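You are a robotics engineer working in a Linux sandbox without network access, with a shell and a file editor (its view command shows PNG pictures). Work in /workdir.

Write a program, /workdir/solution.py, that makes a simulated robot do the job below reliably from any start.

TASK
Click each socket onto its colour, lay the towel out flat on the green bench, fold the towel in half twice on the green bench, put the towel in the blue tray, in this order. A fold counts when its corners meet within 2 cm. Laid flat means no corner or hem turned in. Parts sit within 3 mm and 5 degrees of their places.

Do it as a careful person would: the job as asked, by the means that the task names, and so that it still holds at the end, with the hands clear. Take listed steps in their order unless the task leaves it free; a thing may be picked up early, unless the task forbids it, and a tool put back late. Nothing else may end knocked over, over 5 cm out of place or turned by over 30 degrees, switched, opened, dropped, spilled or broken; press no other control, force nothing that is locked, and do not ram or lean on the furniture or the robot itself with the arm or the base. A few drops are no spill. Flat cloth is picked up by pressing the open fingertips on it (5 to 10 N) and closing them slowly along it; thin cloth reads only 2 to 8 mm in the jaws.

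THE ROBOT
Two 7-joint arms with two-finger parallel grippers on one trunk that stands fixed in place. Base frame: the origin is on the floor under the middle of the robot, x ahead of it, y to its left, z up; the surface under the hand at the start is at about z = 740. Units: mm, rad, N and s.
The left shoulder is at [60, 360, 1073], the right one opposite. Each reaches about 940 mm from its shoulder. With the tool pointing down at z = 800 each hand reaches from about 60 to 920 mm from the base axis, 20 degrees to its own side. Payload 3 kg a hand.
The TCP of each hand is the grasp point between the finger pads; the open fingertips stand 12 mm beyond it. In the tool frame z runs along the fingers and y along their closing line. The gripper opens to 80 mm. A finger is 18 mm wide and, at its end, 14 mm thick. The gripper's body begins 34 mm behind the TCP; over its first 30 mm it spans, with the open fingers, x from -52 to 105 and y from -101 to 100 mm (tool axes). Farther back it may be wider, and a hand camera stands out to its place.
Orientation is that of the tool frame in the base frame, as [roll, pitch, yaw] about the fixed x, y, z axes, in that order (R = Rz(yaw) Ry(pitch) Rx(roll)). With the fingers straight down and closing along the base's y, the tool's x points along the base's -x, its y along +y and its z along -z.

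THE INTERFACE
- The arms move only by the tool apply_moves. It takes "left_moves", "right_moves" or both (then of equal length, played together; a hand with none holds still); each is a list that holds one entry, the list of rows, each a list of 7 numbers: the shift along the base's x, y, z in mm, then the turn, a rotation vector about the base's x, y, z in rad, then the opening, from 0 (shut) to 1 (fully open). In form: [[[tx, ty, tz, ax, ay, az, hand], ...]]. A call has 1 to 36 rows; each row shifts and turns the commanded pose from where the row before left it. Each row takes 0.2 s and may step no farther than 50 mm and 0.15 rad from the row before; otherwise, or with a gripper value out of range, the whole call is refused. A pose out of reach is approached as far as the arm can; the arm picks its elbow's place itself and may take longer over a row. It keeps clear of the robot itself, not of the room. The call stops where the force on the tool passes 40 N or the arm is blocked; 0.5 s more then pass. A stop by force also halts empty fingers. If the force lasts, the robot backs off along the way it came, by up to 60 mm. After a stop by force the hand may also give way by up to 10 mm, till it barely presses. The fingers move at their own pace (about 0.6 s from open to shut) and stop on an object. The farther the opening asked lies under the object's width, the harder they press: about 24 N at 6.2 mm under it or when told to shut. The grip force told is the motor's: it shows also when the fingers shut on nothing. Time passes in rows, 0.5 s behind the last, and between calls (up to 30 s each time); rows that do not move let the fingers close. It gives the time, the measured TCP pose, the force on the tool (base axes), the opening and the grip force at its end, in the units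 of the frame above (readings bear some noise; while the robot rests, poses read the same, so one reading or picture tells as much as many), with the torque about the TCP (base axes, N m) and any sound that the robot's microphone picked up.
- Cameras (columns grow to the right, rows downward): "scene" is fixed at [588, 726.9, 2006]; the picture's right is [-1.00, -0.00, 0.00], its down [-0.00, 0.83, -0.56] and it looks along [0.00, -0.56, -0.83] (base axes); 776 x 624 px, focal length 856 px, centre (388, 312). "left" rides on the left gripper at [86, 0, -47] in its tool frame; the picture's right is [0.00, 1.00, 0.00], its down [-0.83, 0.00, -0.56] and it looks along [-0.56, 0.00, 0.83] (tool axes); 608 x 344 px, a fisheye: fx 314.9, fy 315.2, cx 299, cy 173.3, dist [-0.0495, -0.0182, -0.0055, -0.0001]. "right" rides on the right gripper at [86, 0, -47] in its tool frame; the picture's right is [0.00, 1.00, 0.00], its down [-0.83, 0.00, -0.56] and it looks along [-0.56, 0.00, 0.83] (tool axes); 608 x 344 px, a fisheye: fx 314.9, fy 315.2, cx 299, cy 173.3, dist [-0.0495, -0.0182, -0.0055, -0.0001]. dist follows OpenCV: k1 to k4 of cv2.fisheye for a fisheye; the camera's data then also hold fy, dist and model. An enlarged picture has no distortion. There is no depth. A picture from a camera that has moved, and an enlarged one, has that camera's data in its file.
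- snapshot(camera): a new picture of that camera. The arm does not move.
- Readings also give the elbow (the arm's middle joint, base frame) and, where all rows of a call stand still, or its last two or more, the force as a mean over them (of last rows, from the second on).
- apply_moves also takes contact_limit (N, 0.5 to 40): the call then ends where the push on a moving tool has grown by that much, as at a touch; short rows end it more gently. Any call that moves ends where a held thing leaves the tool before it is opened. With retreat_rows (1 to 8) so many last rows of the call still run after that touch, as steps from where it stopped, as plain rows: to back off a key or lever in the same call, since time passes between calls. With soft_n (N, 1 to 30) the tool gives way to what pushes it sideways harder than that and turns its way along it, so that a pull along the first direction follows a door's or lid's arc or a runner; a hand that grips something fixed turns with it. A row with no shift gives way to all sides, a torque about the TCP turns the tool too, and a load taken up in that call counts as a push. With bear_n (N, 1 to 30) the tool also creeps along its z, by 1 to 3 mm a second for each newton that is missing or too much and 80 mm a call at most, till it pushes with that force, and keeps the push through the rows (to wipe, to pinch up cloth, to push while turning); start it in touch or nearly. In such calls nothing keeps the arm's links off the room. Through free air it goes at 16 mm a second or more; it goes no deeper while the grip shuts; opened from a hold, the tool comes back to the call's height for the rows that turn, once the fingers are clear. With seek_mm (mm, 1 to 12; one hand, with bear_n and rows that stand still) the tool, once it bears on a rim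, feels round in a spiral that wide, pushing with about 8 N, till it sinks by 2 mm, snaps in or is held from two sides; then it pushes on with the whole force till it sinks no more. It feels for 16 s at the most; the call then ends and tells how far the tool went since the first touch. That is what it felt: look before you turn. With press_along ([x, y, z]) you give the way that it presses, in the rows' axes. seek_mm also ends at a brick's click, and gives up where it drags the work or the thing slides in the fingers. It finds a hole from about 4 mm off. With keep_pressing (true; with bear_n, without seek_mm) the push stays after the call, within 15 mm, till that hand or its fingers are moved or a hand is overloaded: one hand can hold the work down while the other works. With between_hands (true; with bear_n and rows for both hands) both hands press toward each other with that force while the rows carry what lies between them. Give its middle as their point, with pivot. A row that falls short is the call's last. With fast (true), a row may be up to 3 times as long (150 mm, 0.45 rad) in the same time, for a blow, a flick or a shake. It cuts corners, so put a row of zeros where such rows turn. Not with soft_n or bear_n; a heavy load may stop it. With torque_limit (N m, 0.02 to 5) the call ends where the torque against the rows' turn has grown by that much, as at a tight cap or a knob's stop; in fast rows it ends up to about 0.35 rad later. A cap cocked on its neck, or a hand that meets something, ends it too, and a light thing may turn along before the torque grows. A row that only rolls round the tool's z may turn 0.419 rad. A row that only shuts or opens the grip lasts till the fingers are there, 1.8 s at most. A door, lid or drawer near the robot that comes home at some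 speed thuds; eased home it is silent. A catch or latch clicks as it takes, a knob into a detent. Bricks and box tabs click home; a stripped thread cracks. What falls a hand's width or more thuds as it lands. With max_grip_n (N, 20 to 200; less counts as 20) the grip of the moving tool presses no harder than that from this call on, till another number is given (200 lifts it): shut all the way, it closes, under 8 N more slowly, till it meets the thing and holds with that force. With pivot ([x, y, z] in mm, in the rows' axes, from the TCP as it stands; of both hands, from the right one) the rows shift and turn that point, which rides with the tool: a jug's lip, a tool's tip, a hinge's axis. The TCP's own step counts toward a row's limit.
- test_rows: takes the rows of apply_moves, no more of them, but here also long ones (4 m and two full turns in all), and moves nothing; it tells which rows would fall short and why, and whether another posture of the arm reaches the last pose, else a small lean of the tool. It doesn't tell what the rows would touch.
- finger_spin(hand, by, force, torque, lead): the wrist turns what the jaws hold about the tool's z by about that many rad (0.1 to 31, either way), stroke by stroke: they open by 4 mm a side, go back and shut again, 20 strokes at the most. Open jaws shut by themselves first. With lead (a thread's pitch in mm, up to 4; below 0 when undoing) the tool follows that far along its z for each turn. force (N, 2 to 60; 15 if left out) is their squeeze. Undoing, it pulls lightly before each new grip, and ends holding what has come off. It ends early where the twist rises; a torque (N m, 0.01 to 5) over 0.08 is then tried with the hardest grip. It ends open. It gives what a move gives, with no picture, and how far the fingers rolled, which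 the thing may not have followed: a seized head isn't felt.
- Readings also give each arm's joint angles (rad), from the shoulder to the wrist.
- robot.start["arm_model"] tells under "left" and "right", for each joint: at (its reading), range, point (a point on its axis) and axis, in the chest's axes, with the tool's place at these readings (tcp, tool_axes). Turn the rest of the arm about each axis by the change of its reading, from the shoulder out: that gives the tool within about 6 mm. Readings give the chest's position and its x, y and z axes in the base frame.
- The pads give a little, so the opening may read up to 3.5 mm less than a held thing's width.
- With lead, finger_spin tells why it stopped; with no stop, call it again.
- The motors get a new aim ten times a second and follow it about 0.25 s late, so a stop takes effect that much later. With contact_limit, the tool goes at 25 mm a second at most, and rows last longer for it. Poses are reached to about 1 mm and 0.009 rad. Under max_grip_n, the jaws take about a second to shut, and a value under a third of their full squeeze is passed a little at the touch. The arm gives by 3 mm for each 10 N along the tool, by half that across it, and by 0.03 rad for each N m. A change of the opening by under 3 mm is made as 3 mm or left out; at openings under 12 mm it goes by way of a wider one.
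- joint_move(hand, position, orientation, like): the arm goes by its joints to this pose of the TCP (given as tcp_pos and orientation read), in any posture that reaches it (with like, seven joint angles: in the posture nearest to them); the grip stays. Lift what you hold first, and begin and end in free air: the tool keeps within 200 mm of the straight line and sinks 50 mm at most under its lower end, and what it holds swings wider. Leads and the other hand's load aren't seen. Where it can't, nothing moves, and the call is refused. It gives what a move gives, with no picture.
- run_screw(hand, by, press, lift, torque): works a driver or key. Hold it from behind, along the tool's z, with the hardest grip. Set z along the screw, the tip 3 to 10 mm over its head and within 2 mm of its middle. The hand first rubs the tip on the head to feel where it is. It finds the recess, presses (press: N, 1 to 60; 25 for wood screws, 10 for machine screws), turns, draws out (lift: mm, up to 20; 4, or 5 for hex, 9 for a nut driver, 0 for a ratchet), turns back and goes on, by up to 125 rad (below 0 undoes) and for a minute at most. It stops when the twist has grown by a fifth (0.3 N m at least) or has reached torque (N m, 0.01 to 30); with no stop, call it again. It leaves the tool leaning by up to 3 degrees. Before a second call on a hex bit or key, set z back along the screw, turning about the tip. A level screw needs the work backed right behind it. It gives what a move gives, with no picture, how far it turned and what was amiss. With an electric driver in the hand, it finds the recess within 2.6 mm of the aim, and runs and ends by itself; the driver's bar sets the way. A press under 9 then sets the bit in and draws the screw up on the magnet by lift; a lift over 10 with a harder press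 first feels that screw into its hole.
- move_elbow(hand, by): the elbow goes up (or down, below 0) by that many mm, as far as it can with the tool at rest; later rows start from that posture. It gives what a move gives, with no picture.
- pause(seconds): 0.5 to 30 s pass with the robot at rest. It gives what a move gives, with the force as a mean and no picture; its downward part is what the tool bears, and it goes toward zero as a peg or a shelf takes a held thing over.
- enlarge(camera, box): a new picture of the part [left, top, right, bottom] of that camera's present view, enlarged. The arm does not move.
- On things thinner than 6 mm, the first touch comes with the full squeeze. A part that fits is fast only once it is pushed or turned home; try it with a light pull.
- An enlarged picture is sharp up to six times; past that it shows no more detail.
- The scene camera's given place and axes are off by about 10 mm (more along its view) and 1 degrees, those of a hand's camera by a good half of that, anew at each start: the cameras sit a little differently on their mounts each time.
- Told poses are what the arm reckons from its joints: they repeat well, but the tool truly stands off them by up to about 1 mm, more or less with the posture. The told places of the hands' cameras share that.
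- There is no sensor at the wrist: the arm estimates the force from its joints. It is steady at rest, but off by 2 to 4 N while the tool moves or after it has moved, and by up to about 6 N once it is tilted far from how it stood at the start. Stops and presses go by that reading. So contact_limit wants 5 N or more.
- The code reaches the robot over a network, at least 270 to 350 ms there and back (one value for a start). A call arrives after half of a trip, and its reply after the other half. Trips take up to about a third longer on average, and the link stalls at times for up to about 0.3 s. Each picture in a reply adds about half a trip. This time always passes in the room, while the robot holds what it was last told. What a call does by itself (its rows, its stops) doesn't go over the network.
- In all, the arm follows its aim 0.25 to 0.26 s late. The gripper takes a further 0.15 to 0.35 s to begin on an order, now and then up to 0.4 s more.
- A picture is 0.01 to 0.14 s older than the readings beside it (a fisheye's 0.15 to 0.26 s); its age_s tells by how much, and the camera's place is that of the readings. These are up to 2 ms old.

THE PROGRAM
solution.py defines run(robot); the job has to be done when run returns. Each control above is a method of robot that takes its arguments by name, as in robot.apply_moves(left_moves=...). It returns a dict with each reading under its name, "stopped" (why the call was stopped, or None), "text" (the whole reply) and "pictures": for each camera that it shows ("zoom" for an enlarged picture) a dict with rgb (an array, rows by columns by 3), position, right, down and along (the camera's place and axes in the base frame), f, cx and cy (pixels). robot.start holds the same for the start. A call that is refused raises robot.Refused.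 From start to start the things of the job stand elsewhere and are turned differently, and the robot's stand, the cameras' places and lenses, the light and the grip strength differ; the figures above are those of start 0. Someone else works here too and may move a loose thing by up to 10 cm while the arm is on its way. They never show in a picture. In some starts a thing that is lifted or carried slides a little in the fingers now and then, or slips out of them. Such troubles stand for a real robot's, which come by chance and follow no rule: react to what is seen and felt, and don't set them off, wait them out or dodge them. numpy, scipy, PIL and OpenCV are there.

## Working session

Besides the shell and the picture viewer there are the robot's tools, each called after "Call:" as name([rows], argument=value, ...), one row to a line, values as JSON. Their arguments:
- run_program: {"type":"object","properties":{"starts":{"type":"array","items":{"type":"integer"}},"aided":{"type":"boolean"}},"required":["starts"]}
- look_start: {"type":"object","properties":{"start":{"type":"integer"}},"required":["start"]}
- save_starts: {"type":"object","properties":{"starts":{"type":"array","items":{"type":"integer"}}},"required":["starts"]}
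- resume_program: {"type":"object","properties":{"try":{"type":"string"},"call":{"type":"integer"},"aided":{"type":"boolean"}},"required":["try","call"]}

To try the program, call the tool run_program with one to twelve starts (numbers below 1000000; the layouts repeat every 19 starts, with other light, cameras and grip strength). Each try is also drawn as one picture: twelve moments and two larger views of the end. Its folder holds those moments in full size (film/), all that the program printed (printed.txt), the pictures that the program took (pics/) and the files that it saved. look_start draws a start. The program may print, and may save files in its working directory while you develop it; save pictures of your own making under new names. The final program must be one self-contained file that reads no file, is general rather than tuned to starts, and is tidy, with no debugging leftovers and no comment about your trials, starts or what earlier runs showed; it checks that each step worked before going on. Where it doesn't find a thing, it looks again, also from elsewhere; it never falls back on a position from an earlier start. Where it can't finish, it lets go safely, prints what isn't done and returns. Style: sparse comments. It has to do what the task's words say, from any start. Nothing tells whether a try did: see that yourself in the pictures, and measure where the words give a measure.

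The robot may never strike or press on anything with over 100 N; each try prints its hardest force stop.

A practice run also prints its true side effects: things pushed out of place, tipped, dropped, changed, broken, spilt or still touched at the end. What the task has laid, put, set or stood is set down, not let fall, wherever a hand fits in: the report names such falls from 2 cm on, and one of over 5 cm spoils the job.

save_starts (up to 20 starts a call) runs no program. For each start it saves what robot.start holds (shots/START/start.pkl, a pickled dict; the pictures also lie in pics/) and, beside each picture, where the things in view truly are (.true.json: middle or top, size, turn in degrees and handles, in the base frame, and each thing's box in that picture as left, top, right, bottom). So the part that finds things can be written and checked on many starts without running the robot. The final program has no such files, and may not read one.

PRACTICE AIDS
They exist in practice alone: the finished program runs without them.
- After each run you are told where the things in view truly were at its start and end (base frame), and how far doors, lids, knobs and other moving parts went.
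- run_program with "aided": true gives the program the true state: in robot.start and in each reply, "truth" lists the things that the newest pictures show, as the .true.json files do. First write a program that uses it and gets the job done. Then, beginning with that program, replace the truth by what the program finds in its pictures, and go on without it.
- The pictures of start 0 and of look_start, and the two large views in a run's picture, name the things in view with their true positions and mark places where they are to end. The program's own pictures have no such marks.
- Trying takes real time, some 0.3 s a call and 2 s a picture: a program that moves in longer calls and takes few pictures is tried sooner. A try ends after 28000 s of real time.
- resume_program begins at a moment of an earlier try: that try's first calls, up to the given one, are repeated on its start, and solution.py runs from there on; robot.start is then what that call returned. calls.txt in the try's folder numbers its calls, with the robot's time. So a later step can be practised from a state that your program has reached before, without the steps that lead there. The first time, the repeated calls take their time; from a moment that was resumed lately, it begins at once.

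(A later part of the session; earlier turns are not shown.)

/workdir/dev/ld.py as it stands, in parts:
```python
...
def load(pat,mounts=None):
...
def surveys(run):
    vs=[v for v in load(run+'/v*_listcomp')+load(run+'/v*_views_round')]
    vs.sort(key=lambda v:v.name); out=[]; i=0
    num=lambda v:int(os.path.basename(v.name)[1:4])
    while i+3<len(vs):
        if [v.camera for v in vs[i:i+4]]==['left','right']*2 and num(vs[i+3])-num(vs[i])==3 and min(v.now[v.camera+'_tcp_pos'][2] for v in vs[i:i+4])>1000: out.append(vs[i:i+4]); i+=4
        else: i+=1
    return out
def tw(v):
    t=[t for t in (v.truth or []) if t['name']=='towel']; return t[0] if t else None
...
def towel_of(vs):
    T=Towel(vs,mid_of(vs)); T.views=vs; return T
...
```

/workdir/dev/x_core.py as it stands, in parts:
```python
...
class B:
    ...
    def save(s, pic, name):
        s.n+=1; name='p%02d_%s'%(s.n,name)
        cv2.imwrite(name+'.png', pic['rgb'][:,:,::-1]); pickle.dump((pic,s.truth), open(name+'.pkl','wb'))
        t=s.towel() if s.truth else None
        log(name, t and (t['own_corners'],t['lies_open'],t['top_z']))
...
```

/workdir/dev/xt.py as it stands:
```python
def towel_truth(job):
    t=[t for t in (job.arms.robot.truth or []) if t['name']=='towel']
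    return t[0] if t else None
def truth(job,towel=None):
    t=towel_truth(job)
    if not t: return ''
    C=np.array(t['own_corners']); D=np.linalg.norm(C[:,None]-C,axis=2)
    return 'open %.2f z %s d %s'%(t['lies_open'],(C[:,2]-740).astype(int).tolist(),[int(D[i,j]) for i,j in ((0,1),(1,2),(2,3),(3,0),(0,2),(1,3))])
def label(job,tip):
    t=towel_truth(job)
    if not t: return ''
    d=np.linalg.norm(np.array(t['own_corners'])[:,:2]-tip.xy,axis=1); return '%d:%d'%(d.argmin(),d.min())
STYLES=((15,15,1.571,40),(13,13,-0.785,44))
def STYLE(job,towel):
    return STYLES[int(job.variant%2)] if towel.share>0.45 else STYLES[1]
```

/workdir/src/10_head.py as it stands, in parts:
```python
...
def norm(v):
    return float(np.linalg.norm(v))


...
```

```bash
cd /workdir; cat dev/res.sh; cat dev/corn.py; cat dev/brief.sh; for d in runs/044_* runs/042_*; do echo $d $(grep -n -B1 '## fold 2' $d/log.txt | head -2 | tr '\n' ' ' | cut -c1-200); done
```

```text
#!/bin/bash
# res.sh run call exp.py
cd /workdir; (cat dev/xt.py; python3 dev/state.py $1 $2; cat dev/$3) > dev/t.py; dev/build.sh dev/t.py
exec(open('/workdir/dev/ld.py').read())
import re
# corner offsets of folds, by layer from the bottom up: (inward along lay, inward across, z)
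for pat in sys.argv[1].split(','):
  for d in sorted(glob.glob('/workdir/runs/'+pat)):
    r=os.path.basename(d); S=surveys(r)[1:]; Ts=[(towel_of(vs),vs) for vs in S if tw(vs[-1])]
    for (F,fv),(A,av),(B,bv) in zip(Ts,Ts[1:],Ts[2:]):
        if not(F.share>0.95 and 0.47<A.share<0.54 and B.share<0.275): continue
        C0,C1,C2=(np.array(tw(v[-1])['own_corners']) for v in (fv,av,bv))
        if np.linalg.norm(C2[:,None]-C2,axis=2).max()>45: continue
        far=C0[:,0]>C0[:,0].mean(); l1=A.normals[A.facing(FIRST_LAY)]; e=across(l1); ahead=C1[:,:2]@e>C1[:,:2].mean(0)@e
        order=[int(np.flatnonzero((far==f)&(ahead==a))[0]) for f,a in ((1,1),(0,1),(0,0),(1,0))]
        k=B.facing(SECOND_LAY); l2=B.normals[k]; ref=B.corners[(k+2)%4]; ax=np.c_[l2,-across(l2)]
        hang=[v for v in load(r+'/v*fold*') if v.camera=='scene' and av[-1].name<v.name<bv[0].name]
        f=lambda C,ref:' '.join('(%d %d %d)'%(*((C[i,:2]-ref)@ax),C[i,2]-740) for i in order)
        s1=' '.join('(%d %d %d)'%((C1[i,:2]-C1[j,:2])@l1,(C1[i,:2]-C1[j,:2])@e*(-1 if ahead[i] else 1),C1[i,2]-C1[j,2]) for i,j in ((order[0],order[1]),(order[3],order[2])))
        print(r[:3],r[9:],'flat z',(C0[order,2]-740).astype(int),'strip top-bottom',s1)
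        if hang: H=np.array(tw(hang[0])['own_corners']); print('     hang',f(H,H[:,:2].mean(0)))
        print('     laid',f(C2,ref),'max',int(np.linalg.norm(C2[:,None]-C2,axis=2).max()))
#!/bin/bash
cd /workdir; for d in runs/$1; do [ -f $d/log.txt ] || continue; echo "== $d"; grep -E '^(##|pinched|STATE|TROUBLE|taut|MOVED|hangs|spine|IN TRAY|Trace|[A-Z][A-Z]+ )|blocked' $d/log.txt | sed -E 's/\.[0-9]([],])/\1/g; s/, /,/g' | cut -c1-${2:-150}; done
runs/044_start116 321-STATE 0.50 open 0.51 z [1, 1, 2, 6] d [371, 3, 366, 6, 369, 368] [186.5,380.8,181.8,369.7] [3.3,5.7,1.3,4.6] [0.7,2.15,0.73,1.51] 322:## fold 2 2 42.95
runs/044_start135 210-STATE 0.52 open 0.52 z [13, 3, 1, 12] d [369, 8, 368, 4, 366, 371] [193.1,379.4,189.8,374.7] [1.6,4.9,2.5,7.0] [0.49,1.24,0.45,1.08] 211:## fold 2 3 52.70
runs/044_start154 191-STATE 0.51 open 0.52 z [1, 3, 3, 3] d [4, 368, 6, 369, 365, 372] [187.1,378.8,187.6,371.9] [1.32,3.65,2.5,3.17] [1.53,1.05,1.02,1.67] 192:## fold 2 0 81.41
runs/044_start173 247-STATE 0.50 open 0.52 z [1, 1, 9, 1] d [10, 371, 10, 368, 372, 367] [184.2,380.4,183.1,372.4] [1.9,7.0,3.4,3.5] [0.77,2.55,0.36,1.97] 248:## fold 2 1 106.11
runs/044_start192 148-STATE 0.51 open 0.51 z [1, 11, 2, 1] d [10, 368, 5, 372, 368, 372] [184.1,378.7,188.8,374.9] [3.7,7.4,2.2,5.5] [0.4,3.1,0.3,4.3] 149:## fold 2 3 51.45
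runs/044_start2
runs/044_start21
runs/044_start211 215-STATE 0.50 open 0.52 z [2, 1, 1, 1] d [4, 373, 6, 365, 370, 368] [179.3,377.8,188.4,378.7] [5.5,3.1,6.2,8.0] [0.21,2.8,0.75,0.85] 216:## fold 2 1 106.85
runs/044_start40
runs/044_start59
runs/044_start78 399-STATE 0.50 open 0.51 z [1, 19, 2, 1] d [20, 359, 5, 370, 368, 361] [186.5,378.8,182.1,370.4] [5.8,8.3,2.8,5.4] [0.8,2.2,0.2,4.6] 400:## fold 2 2 45.29
runs/044_start97 146-STATE 0.51 open 0.52 z [1, 1, 2, 20] d [372, 8, 365, 20, 373, 365] [190.6,379.3,186.4,372.5] [2.2,10.9,4.0,1.5] [0.4,5.2,1.1,1.1] 147:## fold 2 0 82.37
runs/042_start0 197-STATE 0.51 open 0.51 z [6, 1, 1, 1] d [6, 366, 8, 366, 370, 362] [186.8,382.4,182.7,372.7] [3.4,5.2,4.3,5.0] [0.8,1.53,0.87,1.92] 198:## fold 2
runs/042_start1 177-STATE 0.52 open 0.52 z [4, 1, 2, 10] d [370, 4, 370, 6, 371, 369] [190.3,381.9,190.6,373.5] [3.86,3.63,3.05,3.68] [1.16,1.16,0.88,2.77] 178:## fold 2
runs/042_start10
runs/042_start12 419-STATE 0.50 open 0.51 z [8, 1, 2, 2] d [360, 16, 369, 11, 376, 353] [180.3,380.1,183.0,375.3] [3.7,3.4,8.3,3.7] [0.4,4.3,0.5,1.7] 420:## fold 2
runs/042_start14 153-STATE 0.51 open 0.52 z [2, 20, 5, 1] d [365, 15, 371, 2, 369, 367] [187.7,378.3,187.1,370.7] [3.77,1.99,1.57,3.96] [1.01,0.58,0.26,0.79] 154:## fold 2
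runs/042_start18 131-STATE 0.51 open 0.52 z [1, 1, 2, 6] d [370, 4, 371, 8, 368, 373] [188.3,378.3,188.0,374.4] [2.87,3.96,1.86,1.95] [0.53,1.15,1.11,0.93] 132:## fold 2
runs/042_start2 115-STATE 0.52 open 0.52 z [1, 14, 2, 1] d [13, 370, 6, 371, 366, 375] [188.6,381.3,189.3,374.1] [4.1,6.9,2.2,3.5] [0.67,1.83,0.34,1.93] 116:## fold 2
runs/042_start3 174-STATE 0.52 open 0.52 z [3, 9, 1, 1] d [363, 9, 366, 5, 363, 366] [189.0,381.2,188.2,371.2] [3.6,5.3,2.3,4.2] [0.5,1.16,0.49,2.15] 175:## fold 2
runs/042_start5 309-STATE 0.51 open 0.52 z [4, 1, 1, 1] d [3, 366, 7, 362, 368, 360] [183.7,381.5,189.6,372.5] [3.7,6.1,7.5,6.8] [0.38,3.58,0.56,2.57] 310:## fold 2
runs/042_start6 155-STATE 0.52 open 0.52 z [13, 9, 4, 1] d [368, 5, 370, 12, 370, 368] [187.8,378.9,191.1,371.0] [1.9,4.3,3.1,6.6] [0.38,0.74,0.59,2.26] 156:## fold 2
runs/042_start7 211-STATE 0.50 open 0.51 z [1, 1, 2, 9] d [356, 24, 364, 10, 369, 352] [182.1,379.6,180.8,373.9] [6.4,3.2,2.6,3.3] [0.42,1.99,1.24,0.74] 212:## fold 2
runs/042_start8 220-STATE 0.51 open 0.51 z [3, 2, 1, 10] d [1, 370, 13, 361, 369, 362] [187.1,379.5,184.8,373.8] [5.7,3.2,4.4,8.9] [0.56,1.67,0.67,3.38] 221:## fold 2
```

```bash
cd /workdir; python3 dev/corn.py '042_*,044_start*' | cut -c1-220 | head -60
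```

```text
042 14 flat z [ 1  1  1 20] strip top-bottom (-1 1 1) (1 4 15)
     hang (23 0 22) (15 2 14) (-11 0 15) (-27 -1 27)
     laid (24 2 1) (6 12 1) (0 7 6) (9 4 23) max 26
042 18 flat z [8 1 1 1] strip top-bottom (-5 -3 5) (-3 2 1)
     hang (23 -1 24) (3 2 19) (-9 0 19) (-17 -1 24)
     laid (15 0 1) (4 9 3) (0 3 4) (2 0 6) max 15
042 2 flat z [ 1  1  1 13] strip top-bottom (-4 4 1) (0 -3 13)
     hang (13 -2 22) (11 0 15) (-4 0 18) (-20 2 20)
     laid (19 2 1) (4 7 1) (5 5 3) (0 7 17) max 25
042 3 flat z [4 1 9 4] strip top-bottom (-4 2 2) (-4 0 8)
     hang (13 0 24) (12 0 22) (-1 -1 21) (-23 0 26)
     laid (25 0 1) (3 6 1) (4 3 2) (1 3 8) max 25
042 7 flat z [ 9  6 18  1] strip top-bottom (-3 5 8) (-20 -13 1)
     hang (16 -3 24) (1 -2 16) (1 9 30) (-19 -4 23)
     laid (20 -1 1) (4 5 1) (17 22 4) (2 3 4) max 23
042 8 flat z [11  1  1  3] strip top-bottom (-5 7 9) (0 0 1)
     hang (22 -3 33) (10 1 20) (-12 0 17) (-19 1 21)
     laid (26 0 9) (6 8 2) (0 5 8) (2 4 10) max 26
044 135 flat z [1 1 3 2] strip top-bottom (-3 2 1) (-7 -2 2)
     hang (22 2 26) (14 4 22) (-6 0 18) (-30 -6 23)
     laid (24 1 1) (21 26 1) (2 8 1) (3 0 4) max 31
044 173 flat z [1 1 3 6] strip top-bottom (-10 0 0) (-6 -3 8)
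     hang (13 -7 27) (3 4 15) (2 4 15) (-18 0 19)
     laid (23 1 1) (5 15 1) (2 13 2) (1 6 10) max 24
044 192 flat z [ 1  3  1 10] strip top-bottom (-3 3 1) (-2 0 10)
     hang (20 -3 23) (10 -1 18) (3 0 18) (-35 4 30)
     laid (15 1 1) (3 7 1) (1 7 2) (5 5 16) max 18
```

```bash
cd /workdir; cat dev/ld.py; cat dev/state.py; ls runs | sed 's/_start.*//' | uniq -c | tail -12; grep -A22 '## spread' runs/042_start18/log.txt | cut -c1-230 | tail -42
```

```text
import pickle,glob,os,sys,time
for f in sorted(glob.glob('/workdir/src/[0-9]*.py')): exec(compile(open(f).read(),f,'exec'))
def note(*a): print(*a)
np.set_printoptions(precision=2,suppress=True,linewidth=170)
def load(pat,mounts=None):
    out=[]
    for f in sorted(glob.glob('/workdir/runs/'+pat+'.pkl')):
        d=pickle.load(open(f,'rb'))
        if isinstance(d,dict):
            pic=d['pic']; pic['rgb']=cv2.imdecode(pic['rgb'],1); v=View(pic,d['camera'],mounts[d['camera']] if mounts else d['mount']); v.truth=d['truth']; v.now=d['now']
            v.free=np.unpackbits(d['free'])[:v.free.size].reshape(v.free.shape).astype(np.float32)
        else:
            pic,tr=d[:2]; cam='right' if ('R' in os.path.basename(f)) else 'left'
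            v=View(pic,cam,mounts[cam] if mounts else np.zeros(6)); v.truth=tr
        v.name=f; out.append(v)
    return out
def montage(ims,cols,size,out='/workdir/dev/v.png'):
    ims=[cv2.resize(np.uint8(np.clip(i,0,255)),None,fx=size/max(i.shape[:2]),fy=size/max(i.shape[:2]),interpolation=cv2.INTER_AREA) for i in ims]
    H=max(i.shape[0] for i in ims); W=max(i.shape[1] for i in ims)
    M=np.zeros((-(-len(ims)//cols)*H,cols*W,3),np.uint8)
    for k,im in enumerate(ims): M[k//cols*H:k//cols*H+im.shape[0],k%cols*W:k%cols*W+im.shape[1]]=im if im.ndim==3 else im[...,None]
    cv2.imwrite(out,M[:,:,::-1])
def dots(im,uv,col=(0,255,255),r=1):
    for p in np.clip(np.reshape(uv,(-1,2)),-999,9999): cv2.circle(im,(int(p[0]*16),int(p[1]*16)),int(r*16),col,-1,cv2.LINE_AA,4)
    return im
def surveys(run):
    vs=[v for v in load(run+'/v*_listcomp')+load(run+'/v*_views_round')]
    vs.sort(key=lambda v:v.name); out=[]; i=0
    num=lambda v:int(os.path.basename(v.name)[1:4])
    while i+3<len(vs):
        if [v.camera for v in vs[i:i+4]]==['left','right']*2 and num(vs[i+3])-num(vs[i])==3 and min(v.now[v.camera+'_tcp_pos'][2] for v in vs[i:i+4])>1000: out.append(vs[i:i+4]); i+=4
        else: i+=1
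    return out
def tw(v):
    t=[t for t in (v.truth or []) if t['name']=='towel']; return t[0] if t else None
def mid_of(vs):
    return np.mean([(v.p+v.axes[:,2]*(BENCH-v.p[2])/v.axes[2,2])[:2] for v in vs],0)
def towel_of(vs):
    T=Towel(vs,mid_of(vs)); T.views=vs; return T
def draw(T,k=0,r=260,marks=True,centre=None,text=None):
    im=np.uint8(T.maps[k][0]).copy(); g=T.grid
    if marks:
        dots(im,g.pixel(T.outline[::6]),(255,255,255),0.7)
        for t in T.tips(): dots(im,g.pixel(t.xy),(255,255,0),2.5)
        if tw(T.views[-1]):
            for n,c in enumerate(tw(T.views[-1])['own_corners']):
                u=g.pixel(np.array(c)); cv2.circle(im,(int(u[0]),int(u[1])),7,(0,255,255),1)
    u=np.clip(g.pixel((T.outline.min(0)+T.outline.max(0))/2 if centre is None else centre).astype(int),r,800-r)
    im=im[u[1]-r:u[1]+r,u[0]-r:u[0]+r][::-1,::-1].copy()
    if text: cv2.putText(im,text,(4,22),0,0.75,(255,255,255),2,cv2.LINE_AA)
    return im
# state.py run call -> prints a restore() for resumed experiments
import sys,re,glob,pickle,numpy as np
sys.path.insert(0,'/workdir/dev'); from layouts import things
run=sys.argv[1]; call=int(sys.argv[2]); s=int(run.split('start')[1]); d=things(s%19)
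m={}
for f in sorted(glob.glob(f'/workdir/runs/{run}/v*_views_round.pkl'))[:4]:
    x=pickle.load(open(f,'rb')); m[x['camera']]=x['mount'].tolist()
log=open(f'/workdir/runs/{run}/log.txt').read()
b=[float(x) for x in re.search(r'^bench (\S+) (\S+)',log,re.M).groups()]
k=re.search(r'^  #%d '%(call+1),log,re.M); tr=re.findall(r'^tray (\S+) (\S+)',log[:k.start()] if k else log,re.M)
r=d['socket rail']; bd=d['socket board']
print(f'''
def restore(robot):
    robot.start=dict(robot.start); robot.start['pictures']={{c:robot._r.snapshot(camera=c)['pictures'][c] for c in ('scene',)+HANDS}}
    arms=Arms(robot); arms.mounts.update({{k:np.array(v) for k,v in {m}.items()}})
    job=TowelJob(arms,Rail(np.array({r['centre'][:2]}+[766.]),rot([0,0,np.radians({r['yaw']}+90)])),Rectangle({bd['centre'][:2]},np.radians({bd['yaw']}+90),(170,90)))
    job.near_edge,job.left_limit={b}; job.variant=0
    job.tray.place=Rectangle({tr[-1][0]},np.radians({tr[-1][1]}),TRAY); job.tray.moved=job.tray.place.middle-{tr[0][0]}; job.tray.turned=np.radians({tr[-1][1]}-{tr[0][1]})
    return arms,job
''')
      1 032
      3 033
      6 034
      1 035
      1 036
      6 037
      1 038
      1 039
      1 040
      1 041
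     12 042
     12 044
  #58 t=109 2  (l [602.3,-100.9,766.3] (-1 1 1) 42.00 0) (r [483.7,-247.3,766.2] (-1 2 0) 41.80 0)  
  #59 t=111 3 {'contact_limit': 9} (l [603.7,-100.2,758.3] (-1 2 7) 42.00 0) (r [484.1,-247.3,755.5] (0 0 0) 41.80 0)  
  #60 t=120 10 {'bear_n': 7} (l [603.3,-101.0,763.3] (-1 0 7) 3.80 42) (r [484.7,-247.2,753.9] (0 0 6) 2.00 9)  
  #61 t=122 4  (l [603.3,-100.9,763.3] (-1 0 7) 3.80 42) (r [484.7,-247.2,753.9] (0 0 6) 2.00 9)  
pinched (3.80 2.00)
  #62 t=126 13  (l [538.7,-83.7,1121.8] (-1 1 0) 3.80 42) (r [539.2,-294.9,1121.3] (-1 0 -1) 2.00 9)  
  #63 t=131 24 {'contact_limit': 5} (l [542.0,9.4,1124.2] (-1 -2 1) 3.80 42) (r [540.1,-390.6,1126.4] (0 4 -1) 2.00 8)  
taut 400.01 (3.80 2.00)
  #64 t=139 36  (l [705.5,9.9,769.6] (0 -2 2) 3.80 42) (r [705.5,-389.6,767.4] (-1 3 -1) 2.00 9)  
  #65 t=142 1  (l [705.2,9.2,770.4] (-1 1 -1) 29.90 0) (r [705.9,-389.8,767.2] (0 1 -2) 29.90 0)  
  #66 t=144 5  (l [730.9,11.2,812.0] (0 1 0) 29.90 0) (r [731.0,-389.8,811.7] (1 1 -2) 29.90 0)  
  #67 t=145 3  (l [730.6,60.9,850.5] (0 0 0) 29.90 0) (r [730.7,-440.0,850.5] (1 1 -2) 29.90 0)  
  #68 t=148 11  (l [680.3,-54.0,1107.1] (0 0 0) 79.50 0) (r [418.0,-341.3,1105.7] (0 0 0) 79.50 0)  
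  #69 v027_views_round left
  #70 v028_views_round right
  #71 t=153 12  (l [419.2,-36.5,1105.3] (0 0 0) 79.50 0) (r [676.8,-327.8,1105.2] (0 1 -2) 79.50 0)  
  #72 v029_views_round left
  #73 v030_views_round right
STATE 0.40 open 0.41 z [1, 17, 1, 5] d [248, 239, 355, 304, 50, 434] [239.3,357.3,241.3,365.7] [4.6,2.6,2.8,168.0] [12.2,119.2,116.5,120.2]
## spread -1 (([521.2,-79.5] 0.94 2:1) ([703.5,-380.6] 0.67 3:1))
  #74 t=157 11  (l [557.4,-106.0,814.7] (-1 1 0) 41.50 0) (r [691.4,-339.2,815.1] (0 0 -1) 41.50 0)  
  #75 t=158 2  (l [558.3,-108.5,766.6] (0 1 1) 41.50 0) (r [691.8,-338.4,766.4] (0 1 -1) 41.50 0)  
  #76 t=160 3 {'contact_limit': 9} (l [557.6,-107.4,755.3] (-1 0 1) 41.50 0) (r [692.1,-339.1,755.4] (-1 1 -1) 41.50 0)  
  #77 t=168 10 {'bear_n': 7} (l [558.3,-107.0,759.0] (0 1 8) 2.00 42) (r [693.8,-339.3,754.3] (2 1 6) 2.60 10)  
  #78 t=170 4  (l [558.3,-107.0,759.0] (0 0 8) 2.00 42) (r [693.8,-339.3,754.3] (2 1 6) 2.60 10)  
pinched (2.00 2.60)
  #79 t=174 15  (l [539.3,-68.0,1121.8] (-1 1 0) 2.00 42) (r [539.5,-311.3,1119.9] (0 0 -2) 2.60 10)  
  #80 t=177 20 {'contact_limit': 5} (l [539.0,-42.4,1123.1] (0 -2 -1) 2.00 42) (r [538.8,-337.6,1122.0] (-1 3 -2) 2.60 10) stopped in row 9 (right hand): the force on the tool changed by as much as was asked; the commanded pose no
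taut 283.20 (2.00 2.60)
  #81 t=186 36  (l [608.6,-48.3,819.0] (0 1 0) 2.00 42) (r [606.7,-331.8,819.6] (1 1 -2) 2.60 10)  
  #82 t=188 5  (l [709.6,-48.5,765.3] (-1 0 1) 2.00 42) (r [707.9,-331.7,764.9] (-1 1 -1) 2.60 10)  
  #83 t=190 1  (l [709.5,-48.6,765.6] (-1 0 -1) 29.90 0) (r [708.9,-331.6,765.2] (0 1 -1) 29.60 0)  
  #84 t=192 4  (l [749.8,-48.3,760.1] (-1 1 0) 29.90 0) (r [749.4,-331.6,759.6] (0 1 0) 29.60 0)  
  #85 t=194 5  (l [748.7,1.9,849.2] (-1 1 -1) 29.90 0) (r [749.2,-382.0,849.6] (0 1 -1) 29.60 0)  
  #86 t=197 11  (l [680.2,-53.7,1107.4] (0 0 0) 80.00 0) (r [418.9,-340.0,1106.2] (0 -1 -1) 80.00 0)  
  #87 v031_views_round left
  #88 v032_views_round right
  #89 t=202 12  (l [420.0,-36.2,1105.6] (0 1 0) 80.00 0) (r [675.9,-328.6,1106.5] (0 0 -2) 80.00 0)  
  #90 v033_views_round left
  #91 v034_views_round right
STATE 1.01 open 0.98 z [1, 1, 1, 8] d [373, 376, 364, 373, 521, 529] [371.5,373.0,377.5,368.6] [3.6,3.9,6.0,0.8] [2.43,2.31,0.99,3.24]
## fold 1
```

```bash
cd /workdir; cat > dev/lays.py <<'EOF'
exec(open('/workdir/dev/ld.py').read())
import re
for pat in sys.argv[1].split(','):
  for d in sorted(glob.glob('/workdir/runs/'+pat)):
    L=open(d+'/log.txt').read().split('\n'); var=[l for l in L if l.startswith('VARIANT')]
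    for i,l in enumerate(L):
        if not l.startswith('## spread'): continue
        j=next((j for j in range(i+1,len(L)) if L[j].startswith(('STATE','TROUBLE'))),None)
        if j is None or not L[j].startswith('STATE') or float(L[j].split()[1])<0.95: continue
        name=L[j-1].split()[1]; v=load(os.path.basename(d)+'/'+name)[0]; t=tw(v)
        if not t: continue
        C=np.array(t['own_corners']); m=C.mean(0); z={('F' if c[0]>m[0] else 'N')+('L' if c[1]>m[1] else 'R'):int(c[2]-740) for c in C}
        taut=[x for x in L[i:j] if x.startswith('taut')][0]; k=L.index(taut,i)
        g=re.findall(r'\) ([\d.]+) (\d+)\)',L[k+1]); share0=[x for x in L[:i] if x.startswith('STATE')][-1].split()[1]
        ps=[x for x in L[i:j] if 'bear_n' in x][0]; pz=re.findall(r'\[[-\d.]+,[-\d.]+,([\d.]+)\]',ps)
        print(os.path.basename(d).replace('start',''),var[0][11:20] if var else '',share0,'lay',l.split()[2],'span',taut.split()[1],g,pz,[z.get(k) for k in ('FL','FR','NL','NR')],L[j].split('] ')[-2])
EOF
python3 dev/lays.py '04*' | cut -c1-170
```

```text
042_0  0.75 lay -1 span 287.90 [('2.50', '16'), ('3.10', '24')] ['753.7', '754.4'] [1, 5, 4, 1] [4.5,4.2,1.4,60.6
042_0  0.98 lay -1 span 279.70 [('2.80', '11'), ('2.20', '8')] ['753.8', '754.0'] [7, 1, 1, 5] [4.0,6.6,9.6,14.7
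042_0  0.97 lay -1 span 314.31 [('2.50', '16'), ('1.90', '24')] ['753.7', '753.7'] [1, 1, 7, 1] [2.7,5.9,2.5,3.4
042_0  0.48 lay 1 span 273.40 [('1.90', '24'), ('2.80', '8')] ['754.9', '754.6'] [1, 2, 1, 1] [19.9,10.1,5.9,17.1
042_0  0.97 lay -1 span 281.11 [('2.50', '24'), ('2.20', '4')] ['753.5', '754.0'] [16, 1, 1, 15] [6.6,11.7,6.2,18.7
042_1  0.93 lay -1 span 281.90 [('2.80', '11'), ('2.80', '9')] ['753.8', '753.8'] [1, 9, 1, 1] [3.8,6.2,2.3,2.4Traceback (most recent call last):
  File "/workdir/dev/lays.py", line 10, in <module>
    name=L[j-1].split()[1]; v=load(os.path.basename(d)+'/'+name)[0]; t=tw(v)
                              ~~~~~~~~~~~~~~~~~~~~~~~~~~~~~~~~~~^^^
IndexError: list index out of range
```

```bash
cd /workdir; sed -i "s/name=L\[j-1\].split()\[1\];/name=re.findall(r'v\\\\d+_views_round',' '.join(L[i:j]))[-1];/" dev/lays.py; python3 dev/lays.py '04*' | cut -c1-170
```

```text
042_0  0.75 lay -1 span 287.90 [('2.50', '16'), ('3.10', '24')] ['753.7', '754.4'] [1, 5, 4, 1] [4.5,4.2,1.4,60.6
042_0  0.98 lay -1 span 279.70 [('2.80', '11'), ('2.20', '8')] ['753.8', '754.0'] [7, 1, 1, 5] [4.0,6.6,9.6,14.7
042_0  0.97 lay -1 span 314.31 [('2.50', '16'), ('1.90', '24')] ['753.7', '753.7'] [1, 1, 7, 1] [2.7,5.9,2.5,3.4
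042_0  0.48 lay 1 span 273.40 [('1.90', '24'), ('2.80', '8')] ['754.9', '754.6'] [1, 2, 1, 1] [19.9,10.1,5.9,17.1
042_0  0.97 lay -1 span 281.11 [('2.50', '24'), ('2.20', '4')] ['753.5', '754.0'] [16, 1, 1, 15] [6.6,11.7,6.2,18.7
042_1  0.93 lay -1 span 281.90 [('2.80', '11'), ('2.80', '9')] ['753.8', '753.8'] [1, 9, 1, 1] [3.8,6.2,2.3,2.4
042_1  0.34 lay 1 span 255.40 [('2.80', '10'), ('2.50', '4')] ['754.6', '753.8'] [1, 1, 1, 8] [4.4,5.7,4.6,2.8
042_1  1.00 lay -1 span 284.50 [('3.00', '15'), ('2.80', '6')] ['753.9', '755.8'] [16, 17, 1, 5] [4.5,7.0,4.6,4.8
042_12  0.70 lay 1 span 283.51 [('2.40', '15'), ('2.60', '15')] ['753.5', '754.6'] [1, 15, 1, 15] [7.4,5.9,17.8,7.7
042_12  0.87 lay 1 span 270.21 [('2.80', '12'), ('3.00', '7')] ['754.3', '754.4'] [12, 1, 20, 1] [3.1,17.2,5.2,5.4
042_14  0.87 lay -1 span 276.90 [('2.20', '32'), ('2.60', '17')] ['753.3', '753.1'] [20, 1, 1, 1] [4.2,5.4,4.7,4.6
042_18  0.40 lay -1 span 283.20 [('2.00', '42'), ('2.60', '10')] ['759.0', '754.3'] [1, 8, 1, 1] [3.6,3.9,6.0,0.8
042_2  0.51 lay -1 span 287.30 [('2.80', '8'), ('2.80', '8')] ['753.8', '754.3'] [13, 1, 1, 1] [4.5,4.3,1.4,2.2
042_3  0.61 lay -1 span 280.21 [('2.60', '10'), ('2.10', '8')] ['753.6', '753.6'] [1, 26, 4, 1] [6.3,5.7,18.0,7.5
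042_3  0.99 lay -1 span 278.00 [('2.60', '16'), ('2.10', '32')] ['754.0', '754.0'] [4, 4, 9, 1] [6.3,4.6,2.1,1.1
042_5  0.86 lay -1 span 222.40 [('2.30', '26'), ('2.70', '12')] ['755.0', '753.2'] [2, 1, 1, 1] [1.1,3.6,5.0,69.4
042_5  0.94 lay -1 span 280.20 [('2.70', '6'), ('3.00', '4')] ['753.5', '753.7'] [4, 1, 1, 1] [4.5,5.4,6.3,4.0
042_5  0.36 lay 1 span 218.90 [('2.70', '10'), ('2.70', '5')] ['754.5', '753.5'] [1, 1, 1, 1] [54.7,4.6,7.1,12.4
042_5  0.95 lay -1 span 276.20 [('2.30', '9'), ('2.70', '7')] ['753.6', '753.3'] [1, 1, 2, 3] [4.4,4.2,6.4,1.4
042_6  0.86 lay -1 span 287.70 [('2.60', '10'), ('2.90', '8')] ['753.8', '753.9'] [5, 15, 1, 1] [5.5,2.6,5.7,0.7
042_6  0.60 lay 1 span 259.72 [('2.30', '10'), ('2.90', '15')] ['754.4', '753.6'] [1, 32, 1, 5] [3.9,4.9,27.0,7.2
042_7  0.80 lay -1 span 281.50 [('2.40', '31'), ('2.40', '31')] ['752.8', '754.0'] [1, 10, 17, 5] [5.6,23.9,5.1,6.3
042_8  0.87 lay -1 span 221.20 [('2.30', '22'), ('1.40', '44')] ['754.2', '755.4'] [10, 1, 1, 7] [4.5,1.7,9.8,4.0
042_8  0.97 lay -1 span 263.00 [('2.30', '44'), ('2.70', '15')] ['753.9', '754.4'] [3, 11, 1, 1] [2.9,9.0,8.4,4.1
044_116 'L': 0, ' 0.77 lay -1 span 204.10 [('2.80', '12'), ('2.50', '10')] ['753.8', '755.1'] [2, 1, 1, 1] [0.6,3.5,4.3,5.6
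044_135 'L': 1, ' 0.46 lay -1 span 339.00 [('1.90', '25'), ('2.90', '6')] ['756.1', '754.8'] [1, 8, 13, 1] [2.7,5.5,5.4,22.2
044_135 'L': 1, ' 1.01 lay -1 span 340.70 [('2.30', '4'), ('2.70', '7')] ['754.6', '753.7'] [2, 1, 3, 1] [0.8,3.6,6.6,4.2
044_154 'L': 2, ' 0.91 lay -1 span 223.30 [('2.80', '8'), ('2.60', '23')] ['753.5', '753.9'] [1, 1, 1, 1] [3.5,5.1,4.5,2.8
044_173 'L': 3, ' 0.66 lay -1 span 278.70 [('2.30', '37'), ('2.00', '23')] ['753.9', '753.6'] [6, 1, 3, 1] [5.1,4.1,4.1,0.6
044_192 {'L': 4,  0.63 lay -1 span 244.40 [('2.90', '5'), ('2.40', '25')] ['753.6', '753.5'] [10, 1, 1, 3] [3.9,5.5,3.1,0.6
044_2 'L': 0, ' 0.88 lay -1 span 274.11 [('2.80', '14'), ('2.60', '11')] ['753.7', '754.1'] [19, 12, 1, 1] [6.2,6.1,1.3,5.6
044_2 'L': 0, ' 0.87 lay -1 span 286.10 [('2.50', '34'), ('2.50', '22')] ['753.7', '754.2'] [17, 6, 1, 1] [6.0,5.3,2.1,5.1
044_2 'L': 0, ' 0.88 lay -1 span 276.41 [('2.30', '34'), ('1.90', '21')] ['753.6', '754.0'] [24, 9, 2, 1] [6.4,7.1,0.9,12.9
044_21 'L': 1, ' 0.67 lay -1 span 300.10 [('3.40', '25'), ('3.10', '5')] ['754.4', '754.0'] [4, 16, 1, 8] [3.9,17.7,7.8,57.6
044_21 'L': 1, ' 0.88 lay -1 span 329.60 [('2.40', '13'), ('2.40', '26')] ['753.8', '753.9'] [16, 1, 1, 12] [2.7,19.6,5.3,11.3
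044_21 'L': 1, ' 0.90 lay -1 span 332.90 [('2.40', '7'), ('2.70', '10')] ['753.9', '753.9'] [17, 1, 1, 8] [3.0,23.0,4.6,10.2
044_211 {'L': 5,  0.41 lay -1 span 276.50 [('2.60', '12'), ('2.20', '5')] ['754.0', '754.2'] [1, 1, 1, 1] [3.4,3.7,0.3,6.9
044_40 'L': 2, ' 0.94 lay -1 span 231.71 [('2.60', '24'), ('2.60', '5')] ['753.7', '754.3'] [1, 26, 1, 1] [3.1,16.0,13.8,5.4
044_40 'L': 2, ' 0.95 lay -1 span 227.20 [('2.60', '24'), ('3.00', '11')] ['753.6', '753.4'] [1, 24, 1, 1] [6.2,18.5,10.7,7.5
044_40 'L': 2, ' 0.95 lay -1 span 224.90 [('2.60', '24'), ('2.60', '24')] ['753.7', '753.7'] [1, 9, 1, 10] [2.5,18.9,14.2,4.6
044_40 'L': 2, ' 0.95 lay -1 span 226.21 [('2.60', '23'), ('3.00', '10')] ['753.9', '754.0'] [1, 32, 1, 1] [6.0,17.7,12.3,6.0
044_40 'L': 2, ' 0.94 lay -1 span 221.21 [('2.90', '9'), ('2.90', '16')] ['753.8', '753.6'] [9, 38, 4, 1] [3.9,15.7,15.7,3.9
044_40 'L': 2, ' 0.94 lay -1 span 227.40 [('2.90', '7'), ('2.60', '24')] ['753.7', '753.8'] [8, 39, 6, 1] [4.4,12.1,19.3,4.6
044_40 'L': 2, ' 0.96 lay -1 span 228.40 [('2.90', '16'), ('2.90', '10')] ['753.9', '753.6'] [1, 2, 1, 8] [3.1,19.0,23.7,3.1
044_78 'L': 4, ' 0.46 lay -1 span 330.70 [('2.80', '5'), ('1.70', '26')] ['755.1', '754.0'] [2, 1, 1, 1] [5.4,3.5,1.8,68.7
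044_78 'L': 4, ' 0.89 lay -1 span 269.70 [('1.70', '26'), ('2.80', '9')] ['755.4', '755.2'] [16, 1, 1, 1] [1.3,10.7,3.6,3.1
044_78 'L': 4, ' 0.94 lay -1 span 282.50 [('2.20', '4'), ('3.10', '3')] ['754.1', '754.0'] [24, 3, 1, 11] [3.5,16.6,0.5,10.8
044_78 'L': 4, ' 1.01 lay 1 span 273.10 [('3.10', '3'), ('2.80', '7')] ['754.0', '753.4'] [16, 1, 1, 11] [7.3,4.8,16.7,4.8
044_97 'L': 5, ' 0.64 lay -1 span 280.70 [('2.60', '17'), ('2.60', '6')] ['753.4', '753.7'] [1, 28, 2, 1] [5.3,3.0,15.9,2.0
```

```bash
cd /workdir; cat > dev/curl.py <<'EOF'
exec(open('/workdir/dev/ld.py').read())
rows=[]
for d in sorted(glob.glob('/workdir/runs/04[24]_*')):
    r=os.path.basename(d)
    for vs in surveys(r)[1:]:
        t=tw(vs[-1])
        if not t or not (t['lies_open']>0.93 or 0.49<t['lies_open']<0.53 or 0.24<t['lies_open']<0.28): continue
        T=towel_of(vs)
        if T.share<0.2 or T.astray.max()>14: continue
        C=np.array(t['own_corners'])
        mixed=(T.evidence>0.3).any(0)&(T.evidence<-0.3).any(0)
        for k in range(4):
            near=np.linalg.norm(C[:,:2]-T.corners[k],axis=1)<45
            if not near.any() or T.gaps[k]>20: continue
            zone=np.linalg.norm(T.grid.xy-T.corners[k],axis=2)<35
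            dist=cv2.distanceTransform(np.uint8(~T.mask),cv2.DIST_L2,3)
            out=[np.percentile(dist[zone&(e>0.3)],99.5) if (zone&(e>0.3)).any() else 0 for e in T.evidence]
            rows.append((round(T.share,2),C[near,2].max()-740,T.gaps[k],(mixed&zone).sum(),*np.sort(out)[::-1],np.linalg.norm(C[near,:2]-T.corners[k],axis=1).max()))
np.save('/workdir/dev/curl.npy',rows)
R=np.array(rows)
for lo,hi in ((0.9,2),(0.4,0.6),(0,0.3)):
    Q=R[(R[:,0]>lo)&(R[:,0]<hi)]; Q=Q[np.argsort(Q[:,1])]; print(len(Q))
    low=Q[Q[:,1]<3]
    if len(low): print('low pct',np.percentile(low,[50,90,99],axis=0))
    print(Q[Q[:,1]>=3].round(0).astype(int)[:,1:].tolist())
EOF
time python3 dev/curl.py
```

```text
199
low pct [[  1.     1.     4.89  62.     2.87   1.91   0.95   0.     3.95]
 [  1.01   1.     7.32 226.     7.64   5.73   2.72   0.95   9.33]
 [  1.03   2.    16.89 706.92  14.84  12.26  11.05   2.27  18.03]]
[[3, 4, 36, 2, 1, 1, 0, 3], [3, 0, 308, 7, 6, 5, 1, 5], [3, 0, 302, 7, 6, 5, 1, 5], [3, 3, 134, 5, 5, 1, 0, 2], [3, 5, 30, 2, 0, 0, 0, 4], [3, 4, 284, 7, 5, 1, 0, 5], [3, 4, 5, 1, 0, 0, 0, 3], [3, 0, 286, 7, 6, 5, 1, 5], [4, 1, 170, 6, 5, 1, 1, 1], [4, 2, 417, 12, 11, 0, 0, 4], [4, 6, 33, 2, 1, 1, 0, 5], [4, 4, 175, 7, 7, 1, 0, 6], [4, 4, 100, 3, 2, 1, 0, 3], [5, 5, 51, 3, 2, 1, 1, 3], [5, 5, 44, 2, 2, 1, 0, 3], [5, 7, 103, 4, 3, 1, 0, 7], [5, 5, 95, 4, 3, 3, 0, 5], [5, 0, 267, 7, 7, 3, 1, 1], [5, 10, 138, 5, 4, 0, 0, 8], [6, 1, 58, 3, 2, 1, 0, 2], [6, 4, 117, 4, 4, 2, 0, 2], [6, 2, 469, 8, 7, 5, 3, 23], [6, 3, 71, 3, 3, 3, 0, 2], [7, 3, 110, 4, 3, 2, 0, 4], [7, 5, 295, 8, 7, 2, 0, 3], [7, 4, 250, 9, 7, 1, 1, 6], [7, 6, 113, 5, 3, 3, 0, 4], [7, 1, 144, 5, 3, 3, 0, 4], [8, 5, 386, 9, 8, 4, 2, 5], [8, 6, 183, 5, 5, 5, 0, 5], [8, 1, 494, 9, 9, 7, 0, 2], [9, 7, 197, 7, 5,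 4, 0, 6], [9, 1, 451, 7, 7, 7, 2, 3], [9, 7, 330, 9, 8, 4, 2, 7], [9, 3, 636, 12, 9, 6, 0, 5], [9, 7, 362, 9, 7, 5, 2, 8], [9, 4, 436, 10, 8, 5, 2, 4], [10, 4, 334, 10, 6, 5, 0, 4], [10, 7, 470, 10, 9, 5, 2, 8], [10, 4, 485, 12, 8, 6, 1, 3], [10, 4, 399, 11, 8, 5, 1, 4], [11, 17, 324, 10, 6, 5, 0, 25], [11, 17, 297, 8, 6, 3, 0, 25], [11, 16, 324, 10, 6, 6, 0, 25], [11, 16, 332, 10, 6, 5, 0, 25], [11, 8, 625, 12, 12, 8, 2, 11], [12, 4, 478, 13, 10, 6, 0, 4], [12, 9, 524, 12, 11, 8, 0, 9], [12, 1, 642, 11, 10, 9, 2, 4], [12, 19, 610, 15, 11, 11, 2, 17], [12, 10, 218, 10, 7, 6, 0, 7], [13, 2, 435, 11, 9, 5, 1, 3], [13, 6, 483, 12, 8, 7, 0, 6], [13, 6, 488, 12, 8, 7, 0, 5], [13, 6, 520, 13, 8, 7, 0, 5], [13, 5, 510, 12, 8, 6, 0, 5], [15, 8, 417, 12, 11, 7, 1, 7], [15, 11, 412, 15, 8, 8, 0, 11], [15, 11, 649, 16, 14, 9, 2, 8], [15, 18, 308, 12, 6, 6, 0, 19], [15, 7, 431, 13, 11, 7, 1, 7], [15, 6, 458, 15, 10, 8, 0, 6], [15, 7, 599, 15, 11, 8, 1, 8], [16, 5, 600, 17, 11, 11, 2, 6], [16, 1, 1173, 19, 16, 11, 1, 16], [16, 11, 1162, 19, 15, 11, 6, 26], [16, 7, 584, 15, 11, 8, 1, 10], [16, 19, 340, 13, 5, 2, 0, 39], [17, 10, 1184, 21, 16, 12, 6, 26], [17, 5, 742, 20, 15, 9, 0, 6], [17, 8, 856, 21, 14, 12, 0, 7], [17, 5, 670, 18, 14, 5, 0, 4], [18, 6, 515, 16, 11, 7, 0, 10], [18, 11, 577, 17, 10, 6, 0, 13], [19, 6, 794, 21, 15, 10, 0, 6], [20, 17, 830, 21, 17, 14, 0, 15], [20, 4, 896, 23, 15, 12, 3, 7], [24, 11, 862, 24, 16, 11, 0, 13], [24, 13, 945, 27, 18, 11, 0, 14], [24, 11, 883, 24, 16, 11, 0, 13], [24, 11, 875, 23, 16, 11, 0, 13], [26, 18, 906, 26, 16, 10, 0, 26], [28, 16, 1320, 34, 22, 21, 0, 14], [33, 15, 1643, 33, 23, 19, 0, 14], [38, 16, 2371, 48, 33, 28, 0, 32], [39, 19, 2429, 54, 34, 22, 0, 42]]
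50
low pct [[  0.5    2.     5.25 118.     6.43   2.49   0.95   0.     7.88]
 [  0.51   2.     6.77 324.2    8.84   4.76   1.37   0.95  13.68]
 [  0.52   2.     7.82 442.98  13.98   6.19   1.81   0.95  27.35]]
[[3, 1, 158, 4, 1, 0, 0, 4], [3, 4, 315, 11, 4, 2, 1, 5], [3, 6, 195, 5, 2, 0, 0, 7], [3, 3, 197, 7, 3, 2, 1, 4], [3, 2, 64, 2, 0, 0, 0, 8], [3, 2, 79, 2, 1, 0, 0, 7], [4, 4, 220, 6, 3, 1, 0, 6], [5, 5, 185, 8, 4, 2, 0, 9], [6, 4, 246, 6, 4, 2, 1, 8], [6, 3, 315, 7, 4, 1, 0, 6], [6, 2, 498, 9, 6, 5, 3, 5], [8, 4, 240, 8, 5, 1, 0, 7], [8, 3, 381, 9, 5, 2, 2, 12], [9, 2, 288, 6, 6, 2, 1, 7], [9, 3, 306, 11, 4, 1, 0, 5], [9, 4, 327, 9, 6, 2, 0, 4], [9, 2, 253, 6, 4, 1, 1, 4], [10, 4, 646, 11, 10, 4, 3, 4], [10, 9, 531, 12, 7, 5, 1, 12], [11, 4, 430, 10, 9, 4, 1, 3], [12, 6, 594, 14, 11, 5, 4, 7], [13, 7, 444, 13, 11, 2, 1, 8], [13, 7, 584, 13, 12, 5, 5, 9], [14, 4, 475, 11, 9, 4, 0, 5], [17, 10, 681, 18, 15, 5, 3, 10], [17, 9, 712, 19, 15, 6, 3, 9], [19, 6, 629, 15, 9, 4, 1, 11], [19, 7, 877, 20, 16, 5, 4, 7], [20, 4, 758, 16, 14, 2, 0, 8], [20, 2, 736, 13, 12, 3, 1, 9], [24, 4, 492, 11, 11, 0, 0, 15]]
9
[[4, 5, 70, 3, 1, 0, 0, 34], [4, 5, 469, 10, 8, 3, 0, 28], [6, 5, 537, 10, 9, 2, 1, 15], [8, 6, 330, 6, 6, 2, 1, 25], [10, 6, 611, 12, 8, 4, 2, 26], [10, 8, 237, 7, 6, 1, 1, 24], [16, 7, 470, 13, 9, 1, 1, 16], [17, 7, 591, 15, 12, 4, 1, 19], [23, 5, 888, 19, 15, 5, 0, 25]]
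real	0m34.089s
user	0m33.654s
sys	0m1.891s
```

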